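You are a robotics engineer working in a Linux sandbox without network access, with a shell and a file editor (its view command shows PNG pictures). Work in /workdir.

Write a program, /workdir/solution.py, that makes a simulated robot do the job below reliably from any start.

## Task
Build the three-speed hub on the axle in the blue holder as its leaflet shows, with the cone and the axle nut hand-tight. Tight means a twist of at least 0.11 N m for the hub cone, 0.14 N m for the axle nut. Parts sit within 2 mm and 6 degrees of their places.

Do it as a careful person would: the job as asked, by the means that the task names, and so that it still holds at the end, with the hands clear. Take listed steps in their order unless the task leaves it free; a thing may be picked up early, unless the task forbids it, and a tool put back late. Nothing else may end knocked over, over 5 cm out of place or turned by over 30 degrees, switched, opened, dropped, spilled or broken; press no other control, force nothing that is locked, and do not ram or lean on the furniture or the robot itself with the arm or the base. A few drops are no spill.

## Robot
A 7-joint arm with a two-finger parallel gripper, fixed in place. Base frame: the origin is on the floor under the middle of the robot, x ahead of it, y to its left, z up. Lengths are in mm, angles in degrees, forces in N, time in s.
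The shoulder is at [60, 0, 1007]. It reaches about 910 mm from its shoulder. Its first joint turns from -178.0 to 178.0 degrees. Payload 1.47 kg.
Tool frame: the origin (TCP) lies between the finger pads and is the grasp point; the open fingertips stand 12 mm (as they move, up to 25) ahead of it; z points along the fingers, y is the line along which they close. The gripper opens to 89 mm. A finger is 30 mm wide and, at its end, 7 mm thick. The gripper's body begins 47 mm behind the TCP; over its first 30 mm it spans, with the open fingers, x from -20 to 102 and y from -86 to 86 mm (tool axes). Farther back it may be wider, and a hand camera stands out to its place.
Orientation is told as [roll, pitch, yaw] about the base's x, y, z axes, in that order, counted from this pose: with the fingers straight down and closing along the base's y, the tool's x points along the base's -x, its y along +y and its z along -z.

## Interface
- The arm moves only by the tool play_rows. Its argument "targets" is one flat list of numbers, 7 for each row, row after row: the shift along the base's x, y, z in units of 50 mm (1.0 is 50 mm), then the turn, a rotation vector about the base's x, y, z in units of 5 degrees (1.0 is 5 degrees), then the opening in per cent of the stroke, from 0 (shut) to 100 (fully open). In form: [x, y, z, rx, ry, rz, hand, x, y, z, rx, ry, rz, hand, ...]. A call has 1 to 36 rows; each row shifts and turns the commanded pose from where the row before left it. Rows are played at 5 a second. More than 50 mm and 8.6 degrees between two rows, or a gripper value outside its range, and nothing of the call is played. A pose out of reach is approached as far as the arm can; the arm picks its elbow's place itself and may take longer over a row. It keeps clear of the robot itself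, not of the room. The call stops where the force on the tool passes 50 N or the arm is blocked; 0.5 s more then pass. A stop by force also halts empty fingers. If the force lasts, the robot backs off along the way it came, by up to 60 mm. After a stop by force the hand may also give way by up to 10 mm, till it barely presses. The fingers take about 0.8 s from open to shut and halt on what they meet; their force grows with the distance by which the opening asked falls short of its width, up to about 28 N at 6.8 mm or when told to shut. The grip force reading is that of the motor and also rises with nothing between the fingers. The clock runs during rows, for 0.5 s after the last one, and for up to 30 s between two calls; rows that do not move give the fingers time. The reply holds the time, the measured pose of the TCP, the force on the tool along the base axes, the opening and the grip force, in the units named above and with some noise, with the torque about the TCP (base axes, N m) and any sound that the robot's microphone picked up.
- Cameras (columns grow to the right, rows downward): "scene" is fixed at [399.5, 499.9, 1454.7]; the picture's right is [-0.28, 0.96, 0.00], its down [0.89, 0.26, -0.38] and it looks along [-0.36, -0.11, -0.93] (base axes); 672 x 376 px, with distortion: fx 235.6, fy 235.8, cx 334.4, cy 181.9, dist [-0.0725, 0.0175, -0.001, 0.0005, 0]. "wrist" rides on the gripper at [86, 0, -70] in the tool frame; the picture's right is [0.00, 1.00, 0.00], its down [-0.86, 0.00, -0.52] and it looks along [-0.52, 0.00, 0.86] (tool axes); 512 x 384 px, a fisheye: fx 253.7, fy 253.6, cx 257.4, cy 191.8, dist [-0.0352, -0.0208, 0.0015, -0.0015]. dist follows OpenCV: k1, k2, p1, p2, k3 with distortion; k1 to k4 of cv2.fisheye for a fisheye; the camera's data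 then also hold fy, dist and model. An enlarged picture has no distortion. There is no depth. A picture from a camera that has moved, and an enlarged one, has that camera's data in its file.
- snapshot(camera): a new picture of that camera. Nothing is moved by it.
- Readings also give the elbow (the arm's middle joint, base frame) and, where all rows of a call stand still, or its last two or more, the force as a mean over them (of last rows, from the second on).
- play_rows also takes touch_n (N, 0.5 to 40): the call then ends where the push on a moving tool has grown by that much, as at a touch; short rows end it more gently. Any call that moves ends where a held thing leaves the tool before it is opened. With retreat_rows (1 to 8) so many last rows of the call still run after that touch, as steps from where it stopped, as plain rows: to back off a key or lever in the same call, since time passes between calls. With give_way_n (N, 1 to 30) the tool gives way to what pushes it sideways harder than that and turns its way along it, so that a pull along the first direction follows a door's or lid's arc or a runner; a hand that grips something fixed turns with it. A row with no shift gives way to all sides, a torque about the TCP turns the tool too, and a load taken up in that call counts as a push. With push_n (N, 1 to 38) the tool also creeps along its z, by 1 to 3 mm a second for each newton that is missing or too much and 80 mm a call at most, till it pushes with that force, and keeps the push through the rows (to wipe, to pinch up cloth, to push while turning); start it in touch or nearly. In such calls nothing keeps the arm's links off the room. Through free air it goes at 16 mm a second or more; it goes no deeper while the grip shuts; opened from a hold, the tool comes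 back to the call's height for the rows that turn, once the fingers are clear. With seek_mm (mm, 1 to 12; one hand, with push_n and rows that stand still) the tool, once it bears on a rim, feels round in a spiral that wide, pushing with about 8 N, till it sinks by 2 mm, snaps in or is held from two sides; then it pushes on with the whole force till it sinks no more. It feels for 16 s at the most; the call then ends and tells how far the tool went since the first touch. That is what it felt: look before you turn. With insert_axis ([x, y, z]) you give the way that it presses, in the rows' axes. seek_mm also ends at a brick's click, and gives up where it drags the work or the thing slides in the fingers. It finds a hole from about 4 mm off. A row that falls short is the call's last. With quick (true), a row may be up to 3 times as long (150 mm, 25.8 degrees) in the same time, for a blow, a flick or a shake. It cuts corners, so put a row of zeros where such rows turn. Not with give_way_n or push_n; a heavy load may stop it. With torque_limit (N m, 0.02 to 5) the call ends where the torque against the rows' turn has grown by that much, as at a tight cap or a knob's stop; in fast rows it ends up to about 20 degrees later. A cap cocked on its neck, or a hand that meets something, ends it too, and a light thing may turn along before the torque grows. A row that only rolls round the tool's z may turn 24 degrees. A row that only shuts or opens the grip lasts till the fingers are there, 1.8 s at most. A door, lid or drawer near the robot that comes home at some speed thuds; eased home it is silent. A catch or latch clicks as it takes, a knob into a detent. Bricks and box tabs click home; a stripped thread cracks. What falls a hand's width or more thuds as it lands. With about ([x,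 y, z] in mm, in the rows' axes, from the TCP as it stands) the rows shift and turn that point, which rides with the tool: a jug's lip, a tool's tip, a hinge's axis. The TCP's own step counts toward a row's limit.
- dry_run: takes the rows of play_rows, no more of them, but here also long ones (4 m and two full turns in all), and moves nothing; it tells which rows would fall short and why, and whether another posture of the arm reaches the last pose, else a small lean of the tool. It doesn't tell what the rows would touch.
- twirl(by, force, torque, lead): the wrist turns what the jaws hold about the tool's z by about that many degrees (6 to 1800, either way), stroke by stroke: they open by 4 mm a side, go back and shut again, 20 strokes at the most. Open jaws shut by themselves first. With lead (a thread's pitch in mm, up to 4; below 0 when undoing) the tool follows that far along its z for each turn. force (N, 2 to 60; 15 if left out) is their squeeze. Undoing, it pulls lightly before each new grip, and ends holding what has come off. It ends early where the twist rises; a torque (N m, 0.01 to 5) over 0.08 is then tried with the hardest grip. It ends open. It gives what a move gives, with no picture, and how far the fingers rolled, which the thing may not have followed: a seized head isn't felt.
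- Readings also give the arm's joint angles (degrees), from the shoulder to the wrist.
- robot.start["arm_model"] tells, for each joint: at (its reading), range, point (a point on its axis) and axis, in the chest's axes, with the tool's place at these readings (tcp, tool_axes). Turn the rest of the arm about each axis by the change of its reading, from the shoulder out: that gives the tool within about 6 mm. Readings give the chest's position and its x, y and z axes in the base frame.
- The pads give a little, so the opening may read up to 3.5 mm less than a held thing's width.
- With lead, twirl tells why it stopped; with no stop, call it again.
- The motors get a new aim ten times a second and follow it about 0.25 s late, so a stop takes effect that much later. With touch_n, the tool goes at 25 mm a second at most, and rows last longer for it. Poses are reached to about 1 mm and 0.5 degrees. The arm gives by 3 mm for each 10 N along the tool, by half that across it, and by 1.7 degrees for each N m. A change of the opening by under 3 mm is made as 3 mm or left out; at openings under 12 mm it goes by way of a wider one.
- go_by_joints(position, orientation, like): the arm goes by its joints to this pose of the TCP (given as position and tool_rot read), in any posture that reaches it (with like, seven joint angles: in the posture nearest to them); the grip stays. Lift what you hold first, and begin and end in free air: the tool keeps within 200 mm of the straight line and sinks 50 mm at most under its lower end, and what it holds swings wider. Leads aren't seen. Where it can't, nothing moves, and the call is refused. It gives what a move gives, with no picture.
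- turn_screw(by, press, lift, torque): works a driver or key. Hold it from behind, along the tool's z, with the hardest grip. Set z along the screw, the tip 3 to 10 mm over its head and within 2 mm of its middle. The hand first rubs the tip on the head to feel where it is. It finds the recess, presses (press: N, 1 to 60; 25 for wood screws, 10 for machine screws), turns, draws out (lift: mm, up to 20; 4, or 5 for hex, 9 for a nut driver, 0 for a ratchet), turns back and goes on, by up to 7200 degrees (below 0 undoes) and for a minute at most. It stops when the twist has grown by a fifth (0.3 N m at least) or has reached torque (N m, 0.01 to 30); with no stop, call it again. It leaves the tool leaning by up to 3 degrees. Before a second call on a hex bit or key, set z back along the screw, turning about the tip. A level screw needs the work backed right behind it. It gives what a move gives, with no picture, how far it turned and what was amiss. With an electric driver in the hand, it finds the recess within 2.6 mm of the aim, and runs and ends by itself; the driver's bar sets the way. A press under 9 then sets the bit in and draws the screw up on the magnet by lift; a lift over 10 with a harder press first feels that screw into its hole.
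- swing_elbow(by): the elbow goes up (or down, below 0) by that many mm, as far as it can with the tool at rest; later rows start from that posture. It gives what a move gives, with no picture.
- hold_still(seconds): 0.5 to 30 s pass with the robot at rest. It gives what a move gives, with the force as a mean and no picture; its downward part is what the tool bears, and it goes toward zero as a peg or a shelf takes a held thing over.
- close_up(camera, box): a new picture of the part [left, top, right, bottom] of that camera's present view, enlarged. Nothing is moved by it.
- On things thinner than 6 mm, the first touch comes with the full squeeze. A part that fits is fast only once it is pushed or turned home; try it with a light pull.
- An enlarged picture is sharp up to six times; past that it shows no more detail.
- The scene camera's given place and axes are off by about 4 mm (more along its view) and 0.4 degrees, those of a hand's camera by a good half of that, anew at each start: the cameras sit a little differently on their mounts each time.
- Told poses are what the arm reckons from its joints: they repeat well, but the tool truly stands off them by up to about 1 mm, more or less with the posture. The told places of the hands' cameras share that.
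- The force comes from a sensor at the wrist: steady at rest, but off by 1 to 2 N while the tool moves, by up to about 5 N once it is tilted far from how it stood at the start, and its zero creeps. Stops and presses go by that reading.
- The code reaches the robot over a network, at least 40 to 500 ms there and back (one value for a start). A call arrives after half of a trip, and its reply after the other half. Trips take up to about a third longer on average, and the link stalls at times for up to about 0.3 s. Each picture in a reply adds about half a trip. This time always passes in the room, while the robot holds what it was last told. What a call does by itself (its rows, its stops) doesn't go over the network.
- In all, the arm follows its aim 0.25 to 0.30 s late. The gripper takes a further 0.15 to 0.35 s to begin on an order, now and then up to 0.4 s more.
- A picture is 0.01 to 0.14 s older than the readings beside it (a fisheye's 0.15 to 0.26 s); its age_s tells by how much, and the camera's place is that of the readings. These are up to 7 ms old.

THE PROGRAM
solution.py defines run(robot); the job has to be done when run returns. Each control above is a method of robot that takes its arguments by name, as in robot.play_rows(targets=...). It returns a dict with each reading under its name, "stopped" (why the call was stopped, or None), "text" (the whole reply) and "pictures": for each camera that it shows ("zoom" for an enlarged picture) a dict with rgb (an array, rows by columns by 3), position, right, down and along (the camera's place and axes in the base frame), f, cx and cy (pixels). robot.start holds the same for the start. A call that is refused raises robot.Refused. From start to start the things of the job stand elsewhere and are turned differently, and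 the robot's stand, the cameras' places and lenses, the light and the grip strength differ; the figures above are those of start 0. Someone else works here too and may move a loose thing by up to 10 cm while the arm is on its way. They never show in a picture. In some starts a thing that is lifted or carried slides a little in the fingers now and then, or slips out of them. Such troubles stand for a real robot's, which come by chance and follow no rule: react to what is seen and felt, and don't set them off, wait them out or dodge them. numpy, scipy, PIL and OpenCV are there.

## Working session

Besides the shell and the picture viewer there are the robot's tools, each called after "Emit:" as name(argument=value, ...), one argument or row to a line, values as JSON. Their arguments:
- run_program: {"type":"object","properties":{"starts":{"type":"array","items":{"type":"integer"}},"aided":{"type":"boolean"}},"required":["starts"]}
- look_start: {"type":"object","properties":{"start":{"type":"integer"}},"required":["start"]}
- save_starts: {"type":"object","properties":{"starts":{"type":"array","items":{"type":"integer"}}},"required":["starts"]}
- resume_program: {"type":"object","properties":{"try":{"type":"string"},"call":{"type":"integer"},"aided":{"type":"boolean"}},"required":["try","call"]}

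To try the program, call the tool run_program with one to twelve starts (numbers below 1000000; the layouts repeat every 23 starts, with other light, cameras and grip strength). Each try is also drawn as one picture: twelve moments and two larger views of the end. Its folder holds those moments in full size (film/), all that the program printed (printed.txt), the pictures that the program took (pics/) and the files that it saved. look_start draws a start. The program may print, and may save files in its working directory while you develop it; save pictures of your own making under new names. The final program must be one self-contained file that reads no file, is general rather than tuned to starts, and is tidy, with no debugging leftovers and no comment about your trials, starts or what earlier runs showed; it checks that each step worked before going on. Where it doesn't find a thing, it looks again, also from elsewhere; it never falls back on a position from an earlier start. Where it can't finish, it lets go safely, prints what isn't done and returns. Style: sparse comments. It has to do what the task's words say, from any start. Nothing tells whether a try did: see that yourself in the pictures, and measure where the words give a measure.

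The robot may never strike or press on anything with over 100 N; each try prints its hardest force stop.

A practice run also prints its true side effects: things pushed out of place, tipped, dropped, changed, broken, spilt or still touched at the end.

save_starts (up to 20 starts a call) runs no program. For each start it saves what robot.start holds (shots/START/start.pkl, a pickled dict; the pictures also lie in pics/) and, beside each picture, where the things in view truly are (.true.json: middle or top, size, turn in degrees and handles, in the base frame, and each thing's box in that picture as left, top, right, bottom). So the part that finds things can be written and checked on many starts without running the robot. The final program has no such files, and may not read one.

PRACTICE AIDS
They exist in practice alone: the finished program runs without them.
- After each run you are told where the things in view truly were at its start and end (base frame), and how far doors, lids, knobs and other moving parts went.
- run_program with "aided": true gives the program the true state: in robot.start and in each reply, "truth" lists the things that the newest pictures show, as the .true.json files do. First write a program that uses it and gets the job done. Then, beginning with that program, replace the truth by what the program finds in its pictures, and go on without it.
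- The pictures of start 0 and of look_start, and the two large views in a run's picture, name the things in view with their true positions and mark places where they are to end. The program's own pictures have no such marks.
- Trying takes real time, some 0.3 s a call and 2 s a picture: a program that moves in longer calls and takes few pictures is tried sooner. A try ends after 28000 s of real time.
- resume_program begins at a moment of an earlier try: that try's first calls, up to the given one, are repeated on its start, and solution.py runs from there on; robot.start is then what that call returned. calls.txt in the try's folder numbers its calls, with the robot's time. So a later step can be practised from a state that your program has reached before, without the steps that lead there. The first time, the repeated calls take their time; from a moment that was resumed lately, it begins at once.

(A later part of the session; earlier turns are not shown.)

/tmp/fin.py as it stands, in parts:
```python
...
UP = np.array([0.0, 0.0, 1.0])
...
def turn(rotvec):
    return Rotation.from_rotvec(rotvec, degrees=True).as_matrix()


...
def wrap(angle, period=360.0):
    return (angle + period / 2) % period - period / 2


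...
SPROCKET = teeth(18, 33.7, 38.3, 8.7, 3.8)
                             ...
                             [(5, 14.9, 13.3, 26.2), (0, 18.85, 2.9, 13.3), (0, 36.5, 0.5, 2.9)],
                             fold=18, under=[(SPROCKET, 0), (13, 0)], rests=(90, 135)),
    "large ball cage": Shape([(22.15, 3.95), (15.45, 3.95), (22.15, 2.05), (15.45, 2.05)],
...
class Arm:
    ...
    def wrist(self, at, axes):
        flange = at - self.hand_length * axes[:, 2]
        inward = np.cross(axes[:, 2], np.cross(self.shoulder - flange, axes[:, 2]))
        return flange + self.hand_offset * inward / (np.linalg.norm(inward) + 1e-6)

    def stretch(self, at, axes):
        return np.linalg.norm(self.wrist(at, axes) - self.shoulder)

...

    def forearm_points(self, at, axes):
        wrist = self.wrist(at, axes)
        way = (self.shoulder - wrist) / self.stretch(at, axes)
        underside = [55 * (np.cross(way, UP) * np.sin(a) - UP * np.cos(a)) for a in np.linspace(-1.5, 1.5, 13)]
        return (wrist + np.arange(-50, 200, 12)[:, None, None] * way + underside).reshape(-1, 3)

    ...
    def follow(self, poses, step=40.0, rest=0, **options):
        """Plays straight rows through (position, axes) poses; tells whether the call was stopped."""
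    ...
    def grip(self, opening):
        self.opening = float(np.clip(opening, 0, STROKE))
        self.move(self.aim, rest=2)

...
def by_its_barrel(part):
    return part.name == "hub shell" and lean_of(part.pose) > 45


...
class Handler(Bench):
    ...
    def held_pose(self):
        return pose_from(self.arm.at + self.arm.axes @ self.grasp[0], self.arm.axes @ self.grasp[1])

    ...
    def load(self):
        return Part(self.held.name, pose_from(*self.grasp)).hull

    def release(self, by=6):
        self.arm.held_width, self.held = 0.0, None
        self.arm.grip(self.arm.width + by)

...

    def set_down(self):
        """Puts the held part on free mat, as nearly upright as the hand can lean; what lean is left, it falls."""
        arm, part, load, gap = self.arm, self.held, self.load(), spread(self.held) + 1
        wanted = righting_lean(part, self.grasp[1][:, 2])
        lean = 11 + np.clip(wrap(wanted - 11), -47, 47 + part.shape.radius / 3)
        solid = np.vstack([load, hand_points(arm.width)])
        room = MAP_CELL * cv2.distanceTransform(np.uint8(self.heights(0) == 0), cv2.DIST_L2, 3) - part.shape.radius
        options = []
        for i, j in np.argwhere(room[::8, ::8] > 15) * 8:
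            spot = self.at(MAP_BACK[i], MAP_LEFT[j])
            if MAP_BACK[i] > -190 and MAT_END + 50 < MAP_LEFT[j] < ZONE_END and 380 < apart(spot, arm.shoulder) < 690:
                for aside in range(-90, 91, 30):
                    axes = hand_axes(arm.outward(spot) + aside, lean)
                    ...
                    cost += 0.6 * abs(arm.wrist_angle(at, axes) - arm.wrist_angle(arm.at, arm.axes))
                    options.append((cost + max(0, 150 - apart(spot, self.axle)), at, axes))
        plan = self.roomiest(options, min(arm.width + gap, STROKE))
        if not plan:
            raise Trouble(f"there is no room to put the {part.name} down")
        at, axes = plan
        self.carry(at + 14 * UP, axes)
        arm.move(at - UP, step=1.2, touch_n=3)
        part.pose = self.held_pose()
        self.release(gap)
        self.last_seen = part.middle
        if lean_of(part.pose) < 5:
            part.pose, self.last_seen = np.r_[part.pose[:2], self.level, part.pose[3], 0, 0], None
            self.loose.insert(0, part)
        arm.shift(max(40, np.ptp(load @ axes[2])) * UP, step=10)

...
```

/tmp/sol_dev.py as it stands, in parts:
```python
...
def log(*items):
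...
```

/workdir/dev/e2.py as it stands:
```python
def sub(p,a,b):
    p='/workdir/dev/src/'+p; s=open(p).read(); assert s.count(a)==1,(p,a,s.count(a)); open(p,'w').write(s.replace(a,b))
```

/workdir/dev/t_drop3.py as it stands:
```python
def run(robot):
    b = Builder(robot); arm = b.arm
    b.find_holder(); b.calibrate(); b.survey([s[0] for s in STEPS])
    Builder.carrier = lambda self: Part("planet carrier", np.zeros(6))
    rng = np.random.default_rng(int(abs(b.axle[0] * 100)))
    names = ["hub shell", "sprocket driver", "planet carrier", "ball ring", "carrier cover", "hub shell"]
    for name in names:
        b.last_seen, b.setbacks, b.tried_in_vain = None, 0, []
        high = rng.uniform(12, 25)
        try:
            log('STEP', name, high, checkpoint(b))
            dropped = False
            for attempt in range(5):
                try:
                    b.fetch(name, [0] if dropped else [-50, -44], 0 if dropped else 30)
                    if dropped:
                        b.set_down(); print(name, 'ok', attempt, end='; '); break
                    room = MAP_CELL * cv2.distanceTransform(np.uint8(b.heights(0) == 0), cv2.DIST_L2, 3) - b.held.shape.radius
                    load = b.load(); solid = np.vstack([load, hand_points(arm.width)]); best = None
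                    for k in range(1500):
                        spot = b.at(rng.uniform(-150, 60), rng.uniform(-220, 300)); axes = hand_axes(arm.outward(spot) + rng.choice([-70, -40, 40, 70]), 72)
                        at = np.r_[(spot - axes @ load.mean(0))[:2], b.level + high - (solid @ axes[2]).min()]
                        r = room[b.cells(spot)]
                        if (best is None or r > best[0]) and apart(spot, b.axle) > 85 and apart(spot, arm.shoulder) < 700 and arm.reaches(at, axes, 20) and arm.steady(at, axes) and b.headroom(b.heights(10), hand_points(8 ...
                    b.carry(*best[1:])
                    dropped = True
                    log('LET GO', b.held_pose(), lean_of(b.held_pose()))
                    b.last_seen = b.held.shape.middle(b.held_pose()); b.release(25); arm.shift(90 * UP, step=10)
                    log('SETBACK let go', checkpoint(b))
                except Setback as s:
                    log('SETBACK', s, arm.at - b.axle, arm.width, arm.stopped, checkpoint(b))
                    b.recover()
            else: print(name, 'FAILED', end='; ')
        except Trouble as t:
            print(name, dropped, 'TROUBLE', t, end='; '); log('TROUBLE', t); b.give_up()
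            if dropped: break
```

```bash
cd /workdir/dev; python3 - <<'EOF'
from e2 import sub
sub('20_parts.py','under=[(SPROCKET, 0), (13, 0)], rests','under=[(SPROCKET, 0.4), (18.85, 0), (14.4, 0), (13, 1.4)], rests')
sub('80_hand.py','lean = 11 + np.clip(wrap(wanted - 11), -47, 47 + part.shape.radius / 3)','lean = 11 + np.clip(wrap(wanted - 11), -47, 49)')
sub('80_hand.py','''        part.pose = self.held_pose()
        self.release(gap)
''','''        left = wrap(wanted - lean)
        if abs(left) > 60 and part.shape.radius > 20 and not by_its_barrel(part):
            self.draw_over(np.copysign(30, left))
        part.pose = self.held_pose()
        self.release(gap)
''')
sub('80_hand.py','''    def set_down(self):
''','''    def draw_over(self, by):
        """With its rim on the mat and the grip eased, the part turns on between the pads as the hand moves over."""
        arm, hull = self.arm, self.load() @ self.arm.axes.T
        lever = hull.mean(0) - hull[hull[:, 2].argmin()]
        arm.grip(arm.width - 1.5)
        rim = arm.at - lever - 1.5 * UP
        arm.follow([(rim + turn(angle * arm.axes[:, 1]) @ lever, arm.aim_axes) for angle in np.linspace(0, by, 9)])
        log('drawn over', by, arm.force, arm.width, arm.reply['grip_force'])

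    def set_down(self):
''')
sub('40_arm.py','''        wrist = self.wrist(at, axes)
        way = (self.shoulder - wrist) / self.stretch(at, axes)
''','''        wrist, flange = self.wrist(at, axes), at - self.hand_length * axes[:, 2]
        wrist[2] = flange[2] - abs(wrist[2] - flange[2])
        way = (self.shoulder - wrist) / np.linalg.norm(self.shoulder - wrist)
''')
sub('40_arm.py','''    def forearm_points(self, at, axes):
''','''    def forearm_points(self, at, axes):
        """The forearm's underside, in the posture that has the wrist low."""
''')
s=open('t_drop3.py').read()
s=s.replace('["hub shell", "sprocket driver", "planet carrier", "ball ring", "carrier cover", "hub shell"]','["ball ring", "sprocket driver", "hub shell", "planet carrier", "carrier cover", "hub cone"]')
s=s.replace('[-50, -44]','[-40]').replace('rng.choice([-70, -40, 40, 70]), 72)','rng.choice([-70, -40, 40, 70]), 78)').replace('rng.uniform(12, 25)','rng.uniform(30, 45)')
s=s.replace("if dropped: break","if dropped and 'found' in str(t): break")
open('t_drop3.py','w').write(s)
EOF
python3 build.py; timeout 540 bash m2.sh | cut -c1-90 | awk '{printf "%s | ", $0}'; python3 final.py /tmp/fin.py; python3 build.py t_drop3.py
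```

```text
0 19 ok 720 driver:30 ring:12 clutch:24 gear:12 {} | 1 19 ok 703 carrier:24 gear:-6 cone:18 {} | 2 19 ok 744 gear:24 gear:12 ring:6 shell:24 cone:18 {} | 3 19 ok 695 driver:6 clutch:24 carrier:24 {} | 4 19 ok 729 driver:24 gear:6 ring:18 cover:30 {} | 5 19 ok 663 carrier:48 {} | 6 19 ok 663 clutch:12 {} | 7 19 ok 727 ring:36 carrier:42 gear:24 cover:6 {} | 8 19 ok 691 sleeve:30 carrier:6 {} | 9 19 ok 710 carrier:30 gear:18 nut:-18 {} | 10 19 ok 688 sleeve:6 gear:18 {} | 11 19 ok 701 cage:36 carrier:6 nut:-12 {} | Traceback (most recent call last): |   File "/workdir/dev/mock2.py", line 2, in <module> |     from data import * |   File "/workdir/dev/data.py", line 1, in <module> |     from lib import * |   File "/workdir/dev/lib.py", line 9, in <module> |     np.set_printoptions(precision=2,suppress=True,linewidth=160) |     ^^ | NameError: name np is not defined | 1849 lines
```

```bash
cd /workdir; ls dev; ls dev/src; wc -l dev/src/* solution.py
```

```text
build.py
cal.py
cam.py
data.py
dims.py
dims2.py
e2.py
ed.py
final.py
kin.py
lg.sh
lib.py
m.py
m2.sh
mc.py
mm.py
mock.py
mock2.py
mt.py
resume.py
seg.sh
sm.sh
solution_049.py
src
src_049
t_96.py
t_a.py
t_b.py
t_cal.py
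t_coax.py
t_drop.py
t_drop2.py
t_drop3.py
t_flat.py
t_one.py
t_survey.py
t_tw.py
t_tw2.py
t_undo.py
t_washers.py
tl.sh
x0.py
x1.py
x10.py
x11.py
x12.py
x13.py
x14.py
x15.py
x16.py
x17.py
x18.py
x19.py
x2.py
x20.py
x21.py
x22.py
x23.py
x24.py
x25.py
x26.py
x3.py
x4.py
x5.py
x6.py
x7.py
x8.py
x9.py
00_head.py
05_log.py
10_shape.py
20_parts.py
30_vision.py
40_arm.py
50_find.py
70_bench.py
80_hand.py
90_build.py
    63 dev/src/00_head.py
    28 dev/src/05_log.py
    98 dev/src/10_shape.py
   131 dev/src/20_parts.py
   215 dev/src/30_vision.py
   222 dev/src/40_arm.py
   243 dev/src/50_find.py
   274 dev/src/70_bench.py
   279 dev/src/80_hand.py
   353 dev/src/90_build.py
  1944 solution.py
  3850 total
```

```bash
cd /workdir/dev; cat t_drop3.py; cat src/80_hand.py
```

```text
def run(robot):
    b = Builder(robot); arm = b.arm
    b.find_holder(); b.calibrate(); b.survey([s[0] for s in STEPS])
    Builder.carrier = lambda self: Part("planet carrier", np.zeros(6))
    rng = np.random.default_rng(int(abs(b.axle[0] * 100)))
    names = ["ball ring", "sprocket driver", "hub shell", "planet carrier", "carrier cover", "hub cone"]
    for name in names:
        b.last_seen, b.setbacks, b.tried_in_vain = None, 0, []
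        high = rng.uniform(30, 45)
        try:
            log('STEP', name, high, checkpoint(b))
            dropped = False
            for attempt in range(5):
                try:
                    b.fetch(name, [0] if dropped else [-40], 0 if dropped else 30)
                    if dropped:
                        b.set_down(); print(name, 'ok', attempt, end='; '); break
                    room = MAP_CELL * cv2.distanceTransform(np.uint8(b.heights(0) == 0), cv2.DIST_L2, 3) - b.held.shape.radius
                    load = b.load(); solid = np.vstack([load, hand_points(arm.width)]); best = None
                    for k in range(1500):
                        spot = b.at(rng.uniform(-150, 60), rng.uniform(-220, 300)); axes = hand_axes(arm.outward(spot) + rng.choice([-70, -40, 40, 70]), 78)
                        at = np.r_[(spot - axes @ load.mean(0))[:2], b.level + high - (solid @ axes[2]).min()]
                        r = room[b.cells(spot)]
                        if (best is None or r > best[0]) and apart(spot, b.axle) > 85 and apart(spot, arm.shoulder) < 700 and arm.reaches(at, axes, 20) and arm.steady(at, axes) and b.headroom(b.heights(10), hand_points(80), at, axes) > 8: best = r, at, axes
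                    b.carry(*best[1:])
                    dropped = True
                    log('LET GO', b.held_pose(), lean_of(b.held_pose()))
                    b.last_seen = b.held.shape.middle(b.held_pose()); b.release(25); arm.shift(90 * UP, step=10)
                    log('SETBACK let go', checkpoint(b))
                except Setback as s:
                    log('SETBACK', s, arm.at - b.axle, arm.width, arm.stopped, checkpoint(b))
                    b.recover()
            else: print(name, 'FAILED', end='; ')
        except Trouble as t:
            print(name, dropped, 'TROUBLE', t, end='; '); log('TROUBLE', t); b.give_up()
            if dropped and 'found' in str(t): break
# ---- Handling ----

ANY_LEAN = range(-36, 61, 6)


def by_its_ends(part, axes):
    return abs(axes[:, 1] @ axes_of(part.pose)[:, 2]) > 0.7


def by_its_barrel(part):
    return part.name == "hub shell" and lean_of(part.pose) > 45


def spread(part):
    """How much wider than their grip the fingers have to be to come and go."""
    return 25 if by_its_barrel(part) else 9


def grip_width(part, axes=None):
    if axes is not None and by_its_ends(part, axes):
        return part.shape.height
    return (RIMS if lean_of(part.pose) > 45 and part.name in RIMS else HOLDS)[part.name][0]


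def grasp_pose(part, facing, lean, level):
    """The hand's pose that takes a standing part low by its usual hold, and a fallen one by its rim."""
    width, (_, corner, edge), axes = grip_width(part), HOLDS[part.name], hand_axes(facing, lean)
    low_corner = vec(-np.copysign(15, lean), 0, tip_reach(width))
    if lean_of(part.pose) < 1:
        if corner < 0 and not part.on_peg(level):
            corner, edge = -1.0, -0.9
        ahead = np.copysign(min(15, (edge - corner) / np.tan(np.radians(abs(lean)) + 1e-6)), lean)
        return part.pose[:3] + corner * UP - ahead * heading(facing) - axes @ low_corner, axes
    height, axis = part.shape.height / 2, axes_of(part.pose)[:, 2]
    if part.name in RIMS:
        height = RIMS[part.name][1] if lean_of(part.pose) > 45 else edge + 2
    point, slant = part.pose[:3] + axis * height, axis @ axes[:, 2]
    if by_its_barrel(part):
        # The fingers pass midway between the flanges, and go in less deep the more they slant.
        return point + 14 * slant * axis + (8 - 17 * abs(slant) - tip_reach(width)) * axes[:, 2], axes
    sine, cosine, spare = abs(axes[2, 0]), -axes[2, 2], point[2] - part.hull[:, 2].min() - 0.7
    deep = min(6, spare / (sine + cosine))
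    inset = min(15, (min(spare, 10) - deep * cosine) / (sine + 1e-9)) if lean else 15
    return point - axes @ (low_corner + vec(np.copysign(inset, lean), 0, -deep)), axes


def upright_lean(axis):
    """The hand's lean at which a held part with this axis, in the tool's frame, stands upright."""
    return np.degrees(np.arctan2(axis[0], -axis[2]))


def righting_lean(part, axis):
    """The same for a part that may be stood on either end; 0 where no lean would stand it up."""
    leans = [upright_lean(side * axis) for side in (1, -1)[:1 + part.shape.reversible]]
    return min(leans, key=lambda lean: abs(wrap(lean - 11))) if abs(axis[1]) < 0.7 else 0.0


class Handler(Bench):
    """Picks parts up, carries them and puts them down."""

    def __init__(self, robot):
        super().__init__(robot)
        self.held = None
        self.grasp = None
        self.last_seen = None
        self.tried_in_vain = []

    def hold(self, part):
        self.held = part
        self.grasp = (part.pose[:3] - self.arm.at) @ self.arm.axes, self.arm.axes.T @ axes_of(part.pose)

    def held_pose(self):
        return pose_from(self.arm.at + self.arm.axes @ self.grasp[0], self.arm.axes @ self.grasp[1])

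    def left_at_hub(self):
        return self.last_seen is not None and apart(self.last_seen, self.axle) < 45

    def load(self):
        return Part(self.held.name, pose_from(*self.grasp)).hull

    def release(self, by=6):
        self.arm.held_width, self.held = 0.0, None
        self.arm.grip(self.arm.width + by)

    def route(self, start, end, radius, leaning):
        """A curve between two places that keeps over free mat; gives its points for shares of the way."""
        def curve(bend):
            return lambda k: (1 - k) ** 2 * start + 2 * k * (1 - k) * bend + k ** 2 * end

        def cost(way):
            points = way(np.linspace(0, 1, 60)[:, None])
            steps = np.hypot(*np.diff(points, axis=0)[:, :2].T)
            out = np.hypot(*(points - self.arm.shoulder)[:, :2].T)
            astray = (out > max(out[0], out[-1], 680) + 1) | (out < min(out[0], out[-1], 650 if leaning else 380) - 15)
            return steps @ (1 + 6 * clutter[self.cells(points)] + 50 * (astray | (self.local(points)[:, 0] < -200)))[1:]

        clutter, along = self.heights(radius + 8) > 0, bearing(end - start)
        return min((curve(start + share * (end - start) + aside * heading(along + 90))
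                    for share in (0.5, 0.15, 0.85) for aside in range(-300, 301, 30)), key=cost)

    def carry(self, at, axes):
        """Takes the held part low over free mat, where a fall would be short, and lifts it only where it has to."""
        arm, load, heights = self.arm, self.load(), self.heights(10)
        body, middle = np.vstack([hand_points(arm.width), load]), load.mean(0)
        start, end = arm.aim + arm.aim_axes @ middle, at + axes @ middle
        aloft = min(start[2], end[2]) > self.tip[2]
        way = self.route(start, end, self.held.shape.radius, max(abs(arm.axes[2, 0]), abs(axes[2, 0])) > 0.15)
        length = sum(apart(way(k), way(k + 0.1)) for k in np.arange(10) / 10)
        swing = arm.swing_to((arm.aim, arm.aim_axes), (at, axes), length // 24 + 1)
        turns, path = [arm.aim_axes] + [turned for _, turned in swing], []
        for k, turned in zip(np.linspace(0, 1, len(turns)), turns):
            place = (start + k * (end - start) if aloft else way(k)) - turned @ middle
            place[2] = place[2] if aloft else self.level + 17 - (body @ turned[2]).min()
            place = arm.within_reach(place, turned, 6)
            path.append(place + max(0, 8 - self.headroom(heights, body, place, turned)) * UP)
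        levels = maximum_filter1d([place[2] for place in path], 3)
        self.fly(at, axes, [(np.r_[place[:2], z], turned) for place, z, turned in zip(path, levels, turns)])

    def roomiest(self, options, width, skip=None):
        """Of (cost, position, axes) options, the pose of the hand that is cheap and has room about it."""
        arm, body, bare = self.arm, hand_points(width), self.heights(0, skip)
        maps = [(cv2.dilate(bare, disc(margin / MAP_CELL)), cost)
                for margin, cost in ((14, 0), (8, 30), (4, 90), (2, 200), (0, 400))]
        best, least = None, np.inf
        for cost, at, axes in sorted(options, key=lambda option: option[0]):
            if cost >= least:
                break
            if all(arm.reaches(place, axes, 0) and arm.steady(place, axes) for place in (at, at + 40 * UP)):
                cost += next((cramp for heights, cramp in maps if self.headroom(heights, body, at, axes) > 1.5), np.inf)
                cost += np.interp(arm.span - arm.stretch(at, axes), (0, 8, 25), (600, 34, 0))
                cost += 80 * (not arm.steady(at + 160 * UP, axes))
                if cost < least:
                    best, least = (at, axes), cost
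        return best

    def plan_grasp(self, part, leans, least_aside=0):
        """The hand's pose for taking the part; for a fallen one, such that the wrist can best turn it upright."""
        outward, own = self.arm.outward(part.pose), axes_of(part.pose)
        facings = outward + np.arange(-150, 151, 10)
        if 12 < lean_of(part.pose) < 168:
            facings = bearing(own[:, 2]) + np.arange(0, 360, 90 if abs(lean_of(part.pose) - 90) < 8 else 180)
        if part.name == "sliding clutch" or (part.name == "axle nut" and len(facings) > 4):
            facings = bearing(own[:, 0]) + 90 + np.arange(0, 360, 360 / part.shape.fold)
        options, holds = [], [(lean, 0) for lean in leans] + [(0, 10), (0, -10)] * (leans is ANY_LEAN)
        if "washer" in part.name and not part.on_peg(self.level):
            # Only the corners of the pads reach low enough for a washer that lies flat.
            holds = [(lean if abs(lean) > 10 else 14, 0) for lean in leans]
        elif by_its_barrel(part):
            holds = [(lean, 0) for lean in (*leans, 66)]
        for facing in facings[abs(wrap(facings - outward)) >= least_aside]:
            for lean, off_centre in holds:
                at, axes = grasp_pose(part, facing, lean, self.level)
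                if by_its_barrel(part) and abs(own[:, 2] @ axes[:, 0]) < 0.89:
                    continue
                left = 160 if by_its_ends(part, axes) else abs(wrap(righting_lean(part, own[:, 2] @ axes) - 11)) - 47
                cost = abs(wrap(facing - outward)) + 4 * abs(lean) + 3 * abs(off_centre) + 10 * max(0, left - 10)
                cost += 200 * sum(abs(axes[:, 1] @ tried) > 0.85 for tried in self.tried_in_vain)
                options.append((cost, at + off_centre * heading(facing), axes))
        return self.roomiest(options, grip_width(part) + spread(part), part)

    def pick(self, part, *wishes):
        arm, width, standing = self.arm, grip_width(part), lean_of(part.pose) < 1
        arm.opening = min(width + 24, STROKE)
        at, axes = self.plan_grasp(part, *wishes)
        self.travel(at + 40 * UP, axes)
        self.loose.remove(part)
        self.last_seen = part.middle
        view = arm.look(part.middle, part.shape.radius + 12)
        score, part.pose = match(view, part.shape, part.pose, 6 if standing else 3, standing)
        log('near', part.name, score, part.pose, np.int32(arm.joints))
        if standing and score > 0.2 and not right_way_up(view, part.shape, part.pose, score):
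            raise Setback("the part lies upside down")
        plan = score > 0.2 and self.plan_grasp(part, *wishes)
        if not plan and score > 0.5:
            self.loose, self.last_seen = [part] + self.loose, None
            raise Setback("the part has to be taken another way")
        if not plan:
            raise Setback("the part is not where it was")
        at, axes = plan
        width = grip_width(part, axes)
        arm.opening = width + spread(part)
        self.travel(at + 25 * UP, axes)
        self.tried_in_vain.append(axes[:, 1])
        arm.move(at + 4 * UP, axes, step=5, touch_n=4)
        for _ in range(3):
            if not arm.move(at, axes, step=1, touch_n=3, rest=1) or arm.at[2] < at[2] + 0.7:
                break
        if arm.at[2] > at[2] + 2.5:
            raise Setback("the fingers met something beside the part")
        log('down', arm.at - at, arm.stopped and arm.stopped[:17], arm.force)
        arm.grip(width - 12)
        if not -max(2, width / 18) < arm.width - width < (2 if standing else 3.5):
            arm.opening = width + spread(part)
            raise Setback("the fingers did not close on the part")
        part.score, part.pose = match(arm.look(part.middle, part.shape.radius + 8), part.shape, part.pose, 4, False)
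        self.hold(part)
        log('shut', arm.width, arm.reply['grip_force'], arm.force, part.score, self.grasp[0], 't', arm.reply['time'])
        if part.on_peg(self.level):
            self.fixtures[self.round_about(part.middle, 5)] = PEG_TOP + 5
        arm.held_width, self.tried_in_vain = arm.width, []
        arm.shift(14 * UP, step=7)
        if apart(part.middle, self.axle) < part.shape.radius + 10:
            arm.shift(max(0, self.tip[2] - part.hull[:, 2].min()) * UP, step=3, touch_n=8)

    def draw_over(self, by):
        """With its rim on the mat and the grip eased, the part turns on between the pads as the hand moves over."""
        arm, hull = self.arm, self.load() @ self.arm.axes.T
        lever = hull.mean(0) - hull[hull[:, 2].argmin()]
        arm.grip(arm.width - 1.5)
        rim = arm.at - lever - 1.5 * UP
        arm.follow([(rim + turn(angle * arm.axes[:, 1]) @ lever, arm.aim_axes) for angle in np.linspace(0, by, 9)])
        log('drawn over', by, arm.force, arm.width, arm.reply['grip_force'])

    def set_down(self):
        """Puts the held part on free mat, as nearly upright as the hand can lean; what lean is left, it falls."""
        arm, part, load, gap = self.arm, self.held, self.load(), spread(self.held) + 1
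        wanted = righting_lean(part, self.grasp[1][:, 2])
        lean = 11 + np.clip(wrap(wanted - 11), -47, 49)
        solid = np.vstack([load, hand_points(arm.width)])
        room = MAP_CELL * cv2.distanceTransform(np.uint8(self.heights(0) == 0), cv2.DIST_L2, 3) - part.shape.radius
        options = []
        for i, j in np.argwhere(room[::8, ::8] > 15) * 8:
            spot = self.at(MAP_BACK[i], MAP_LEFT[j])
            if MAP_BACK[i] > -190 and MAT_END + 50 < MAP_LEFT[j] < ZONE_END and 380 < apart(spot, arm.shoulder) < 690:
                for aside in range(-90, 91, 30):
                    axes = hand_axes(arm.outward(spot) + aside, lean)
                    at = np.r_[(spot - axes @ load.mean(0))[:2], self.level - (solid @ axes[2]).min()]
                    cost = 0.2 * apart(spot, arm.at) + 0.5 * abs(aside) + 3 * max(0, 50 - room[i, j])
                    cost += 0.6 * abs(arm.wrist_angle(at, axes) - arm.wrist_angle(arm.at, arm.axes))
                    options.append((cost + max(0, 150 - apart(spot, self.axle)), at, axes))
        plan = self.roomiest(options, min(arm.width + gap, STROKE))
        if not plan:
            raise Trouble(f"there is no room to put the {part.name} down")
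        at, axes = plan
        self.carry(at + 14 * UP, axes)
        arm.move(at - UP, step=1.2, touch_n=3)
        log('set down', at, wanted, lean, arm.at - at, np.int32(arm.joints))
        left = wrap(wanted - lean)
        if abs(left) > 60 and part.shape.radius > 20 and not by_its_barrel(part):
            self.draw_over(np.copysign(30, left))
        part.pose = self.held_pose()
        self.release(gap)
        self.last_seen = part.middle
        if lean_of(part.pose) < 5:
            part.pose, self.last_seen = np.r_[part.pose[:2], self.level, part.pose[3], 0, 0], None
            self.loose.insert(0, part)
        arm.shift(max(40, np.ptp(load @ axes[2])) * UP, step=10)

    def in_the_way_of(self, part):
        """A loose neighbour that keeps the hand from the part."""
        for other in sorted(self.loose, key=lambda other: apart(other.middle, part.middle))[1:5]:
            self.loose.remove(other)
            frees_it = self.plan_grasp(part, ANY_LEAN)
            self.loose.append(other)
            if frees_it and self.plan_grasp(other, ANY_LEAN):
                return other
        raise Trouble(f"the hand cannot get at the {part.name}")

    def fetch(self, name, *wishes):
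        """Gets the part into the hand, upright and held as wished; one that lies badly is put down anew first."""
        for _ in range(8):
            if self.last_seen is not None or not any(part.name == name for part in self.loose):
                found = self.search(name, self.last_seen)
                if found:
                    self.loose.insert(0, found)
                elif self.left_at_hub():
                    raise Trouble(f"the {name} went out of sight at the hub")
                self.last_seen = None
            part = next((part for part in self.loose if part.name == name), None)
            if not part:
                raise Trouble(f"the {name} was not found")
            plan = lean_of(part.pose) < 1 and self.plan_grasp(part, *wishes)
            if plan and self.arm.reaches(*plan):
                return self.pick(part, *wishes)
            self.pick(part if self.plan_grasp(part, ANY_LEAN) else self.in_the_way_of(part), ANY_LEAN)
            self.set_down()
        raise Trouble(f"the {name} cannot be stood upright within reach")
```

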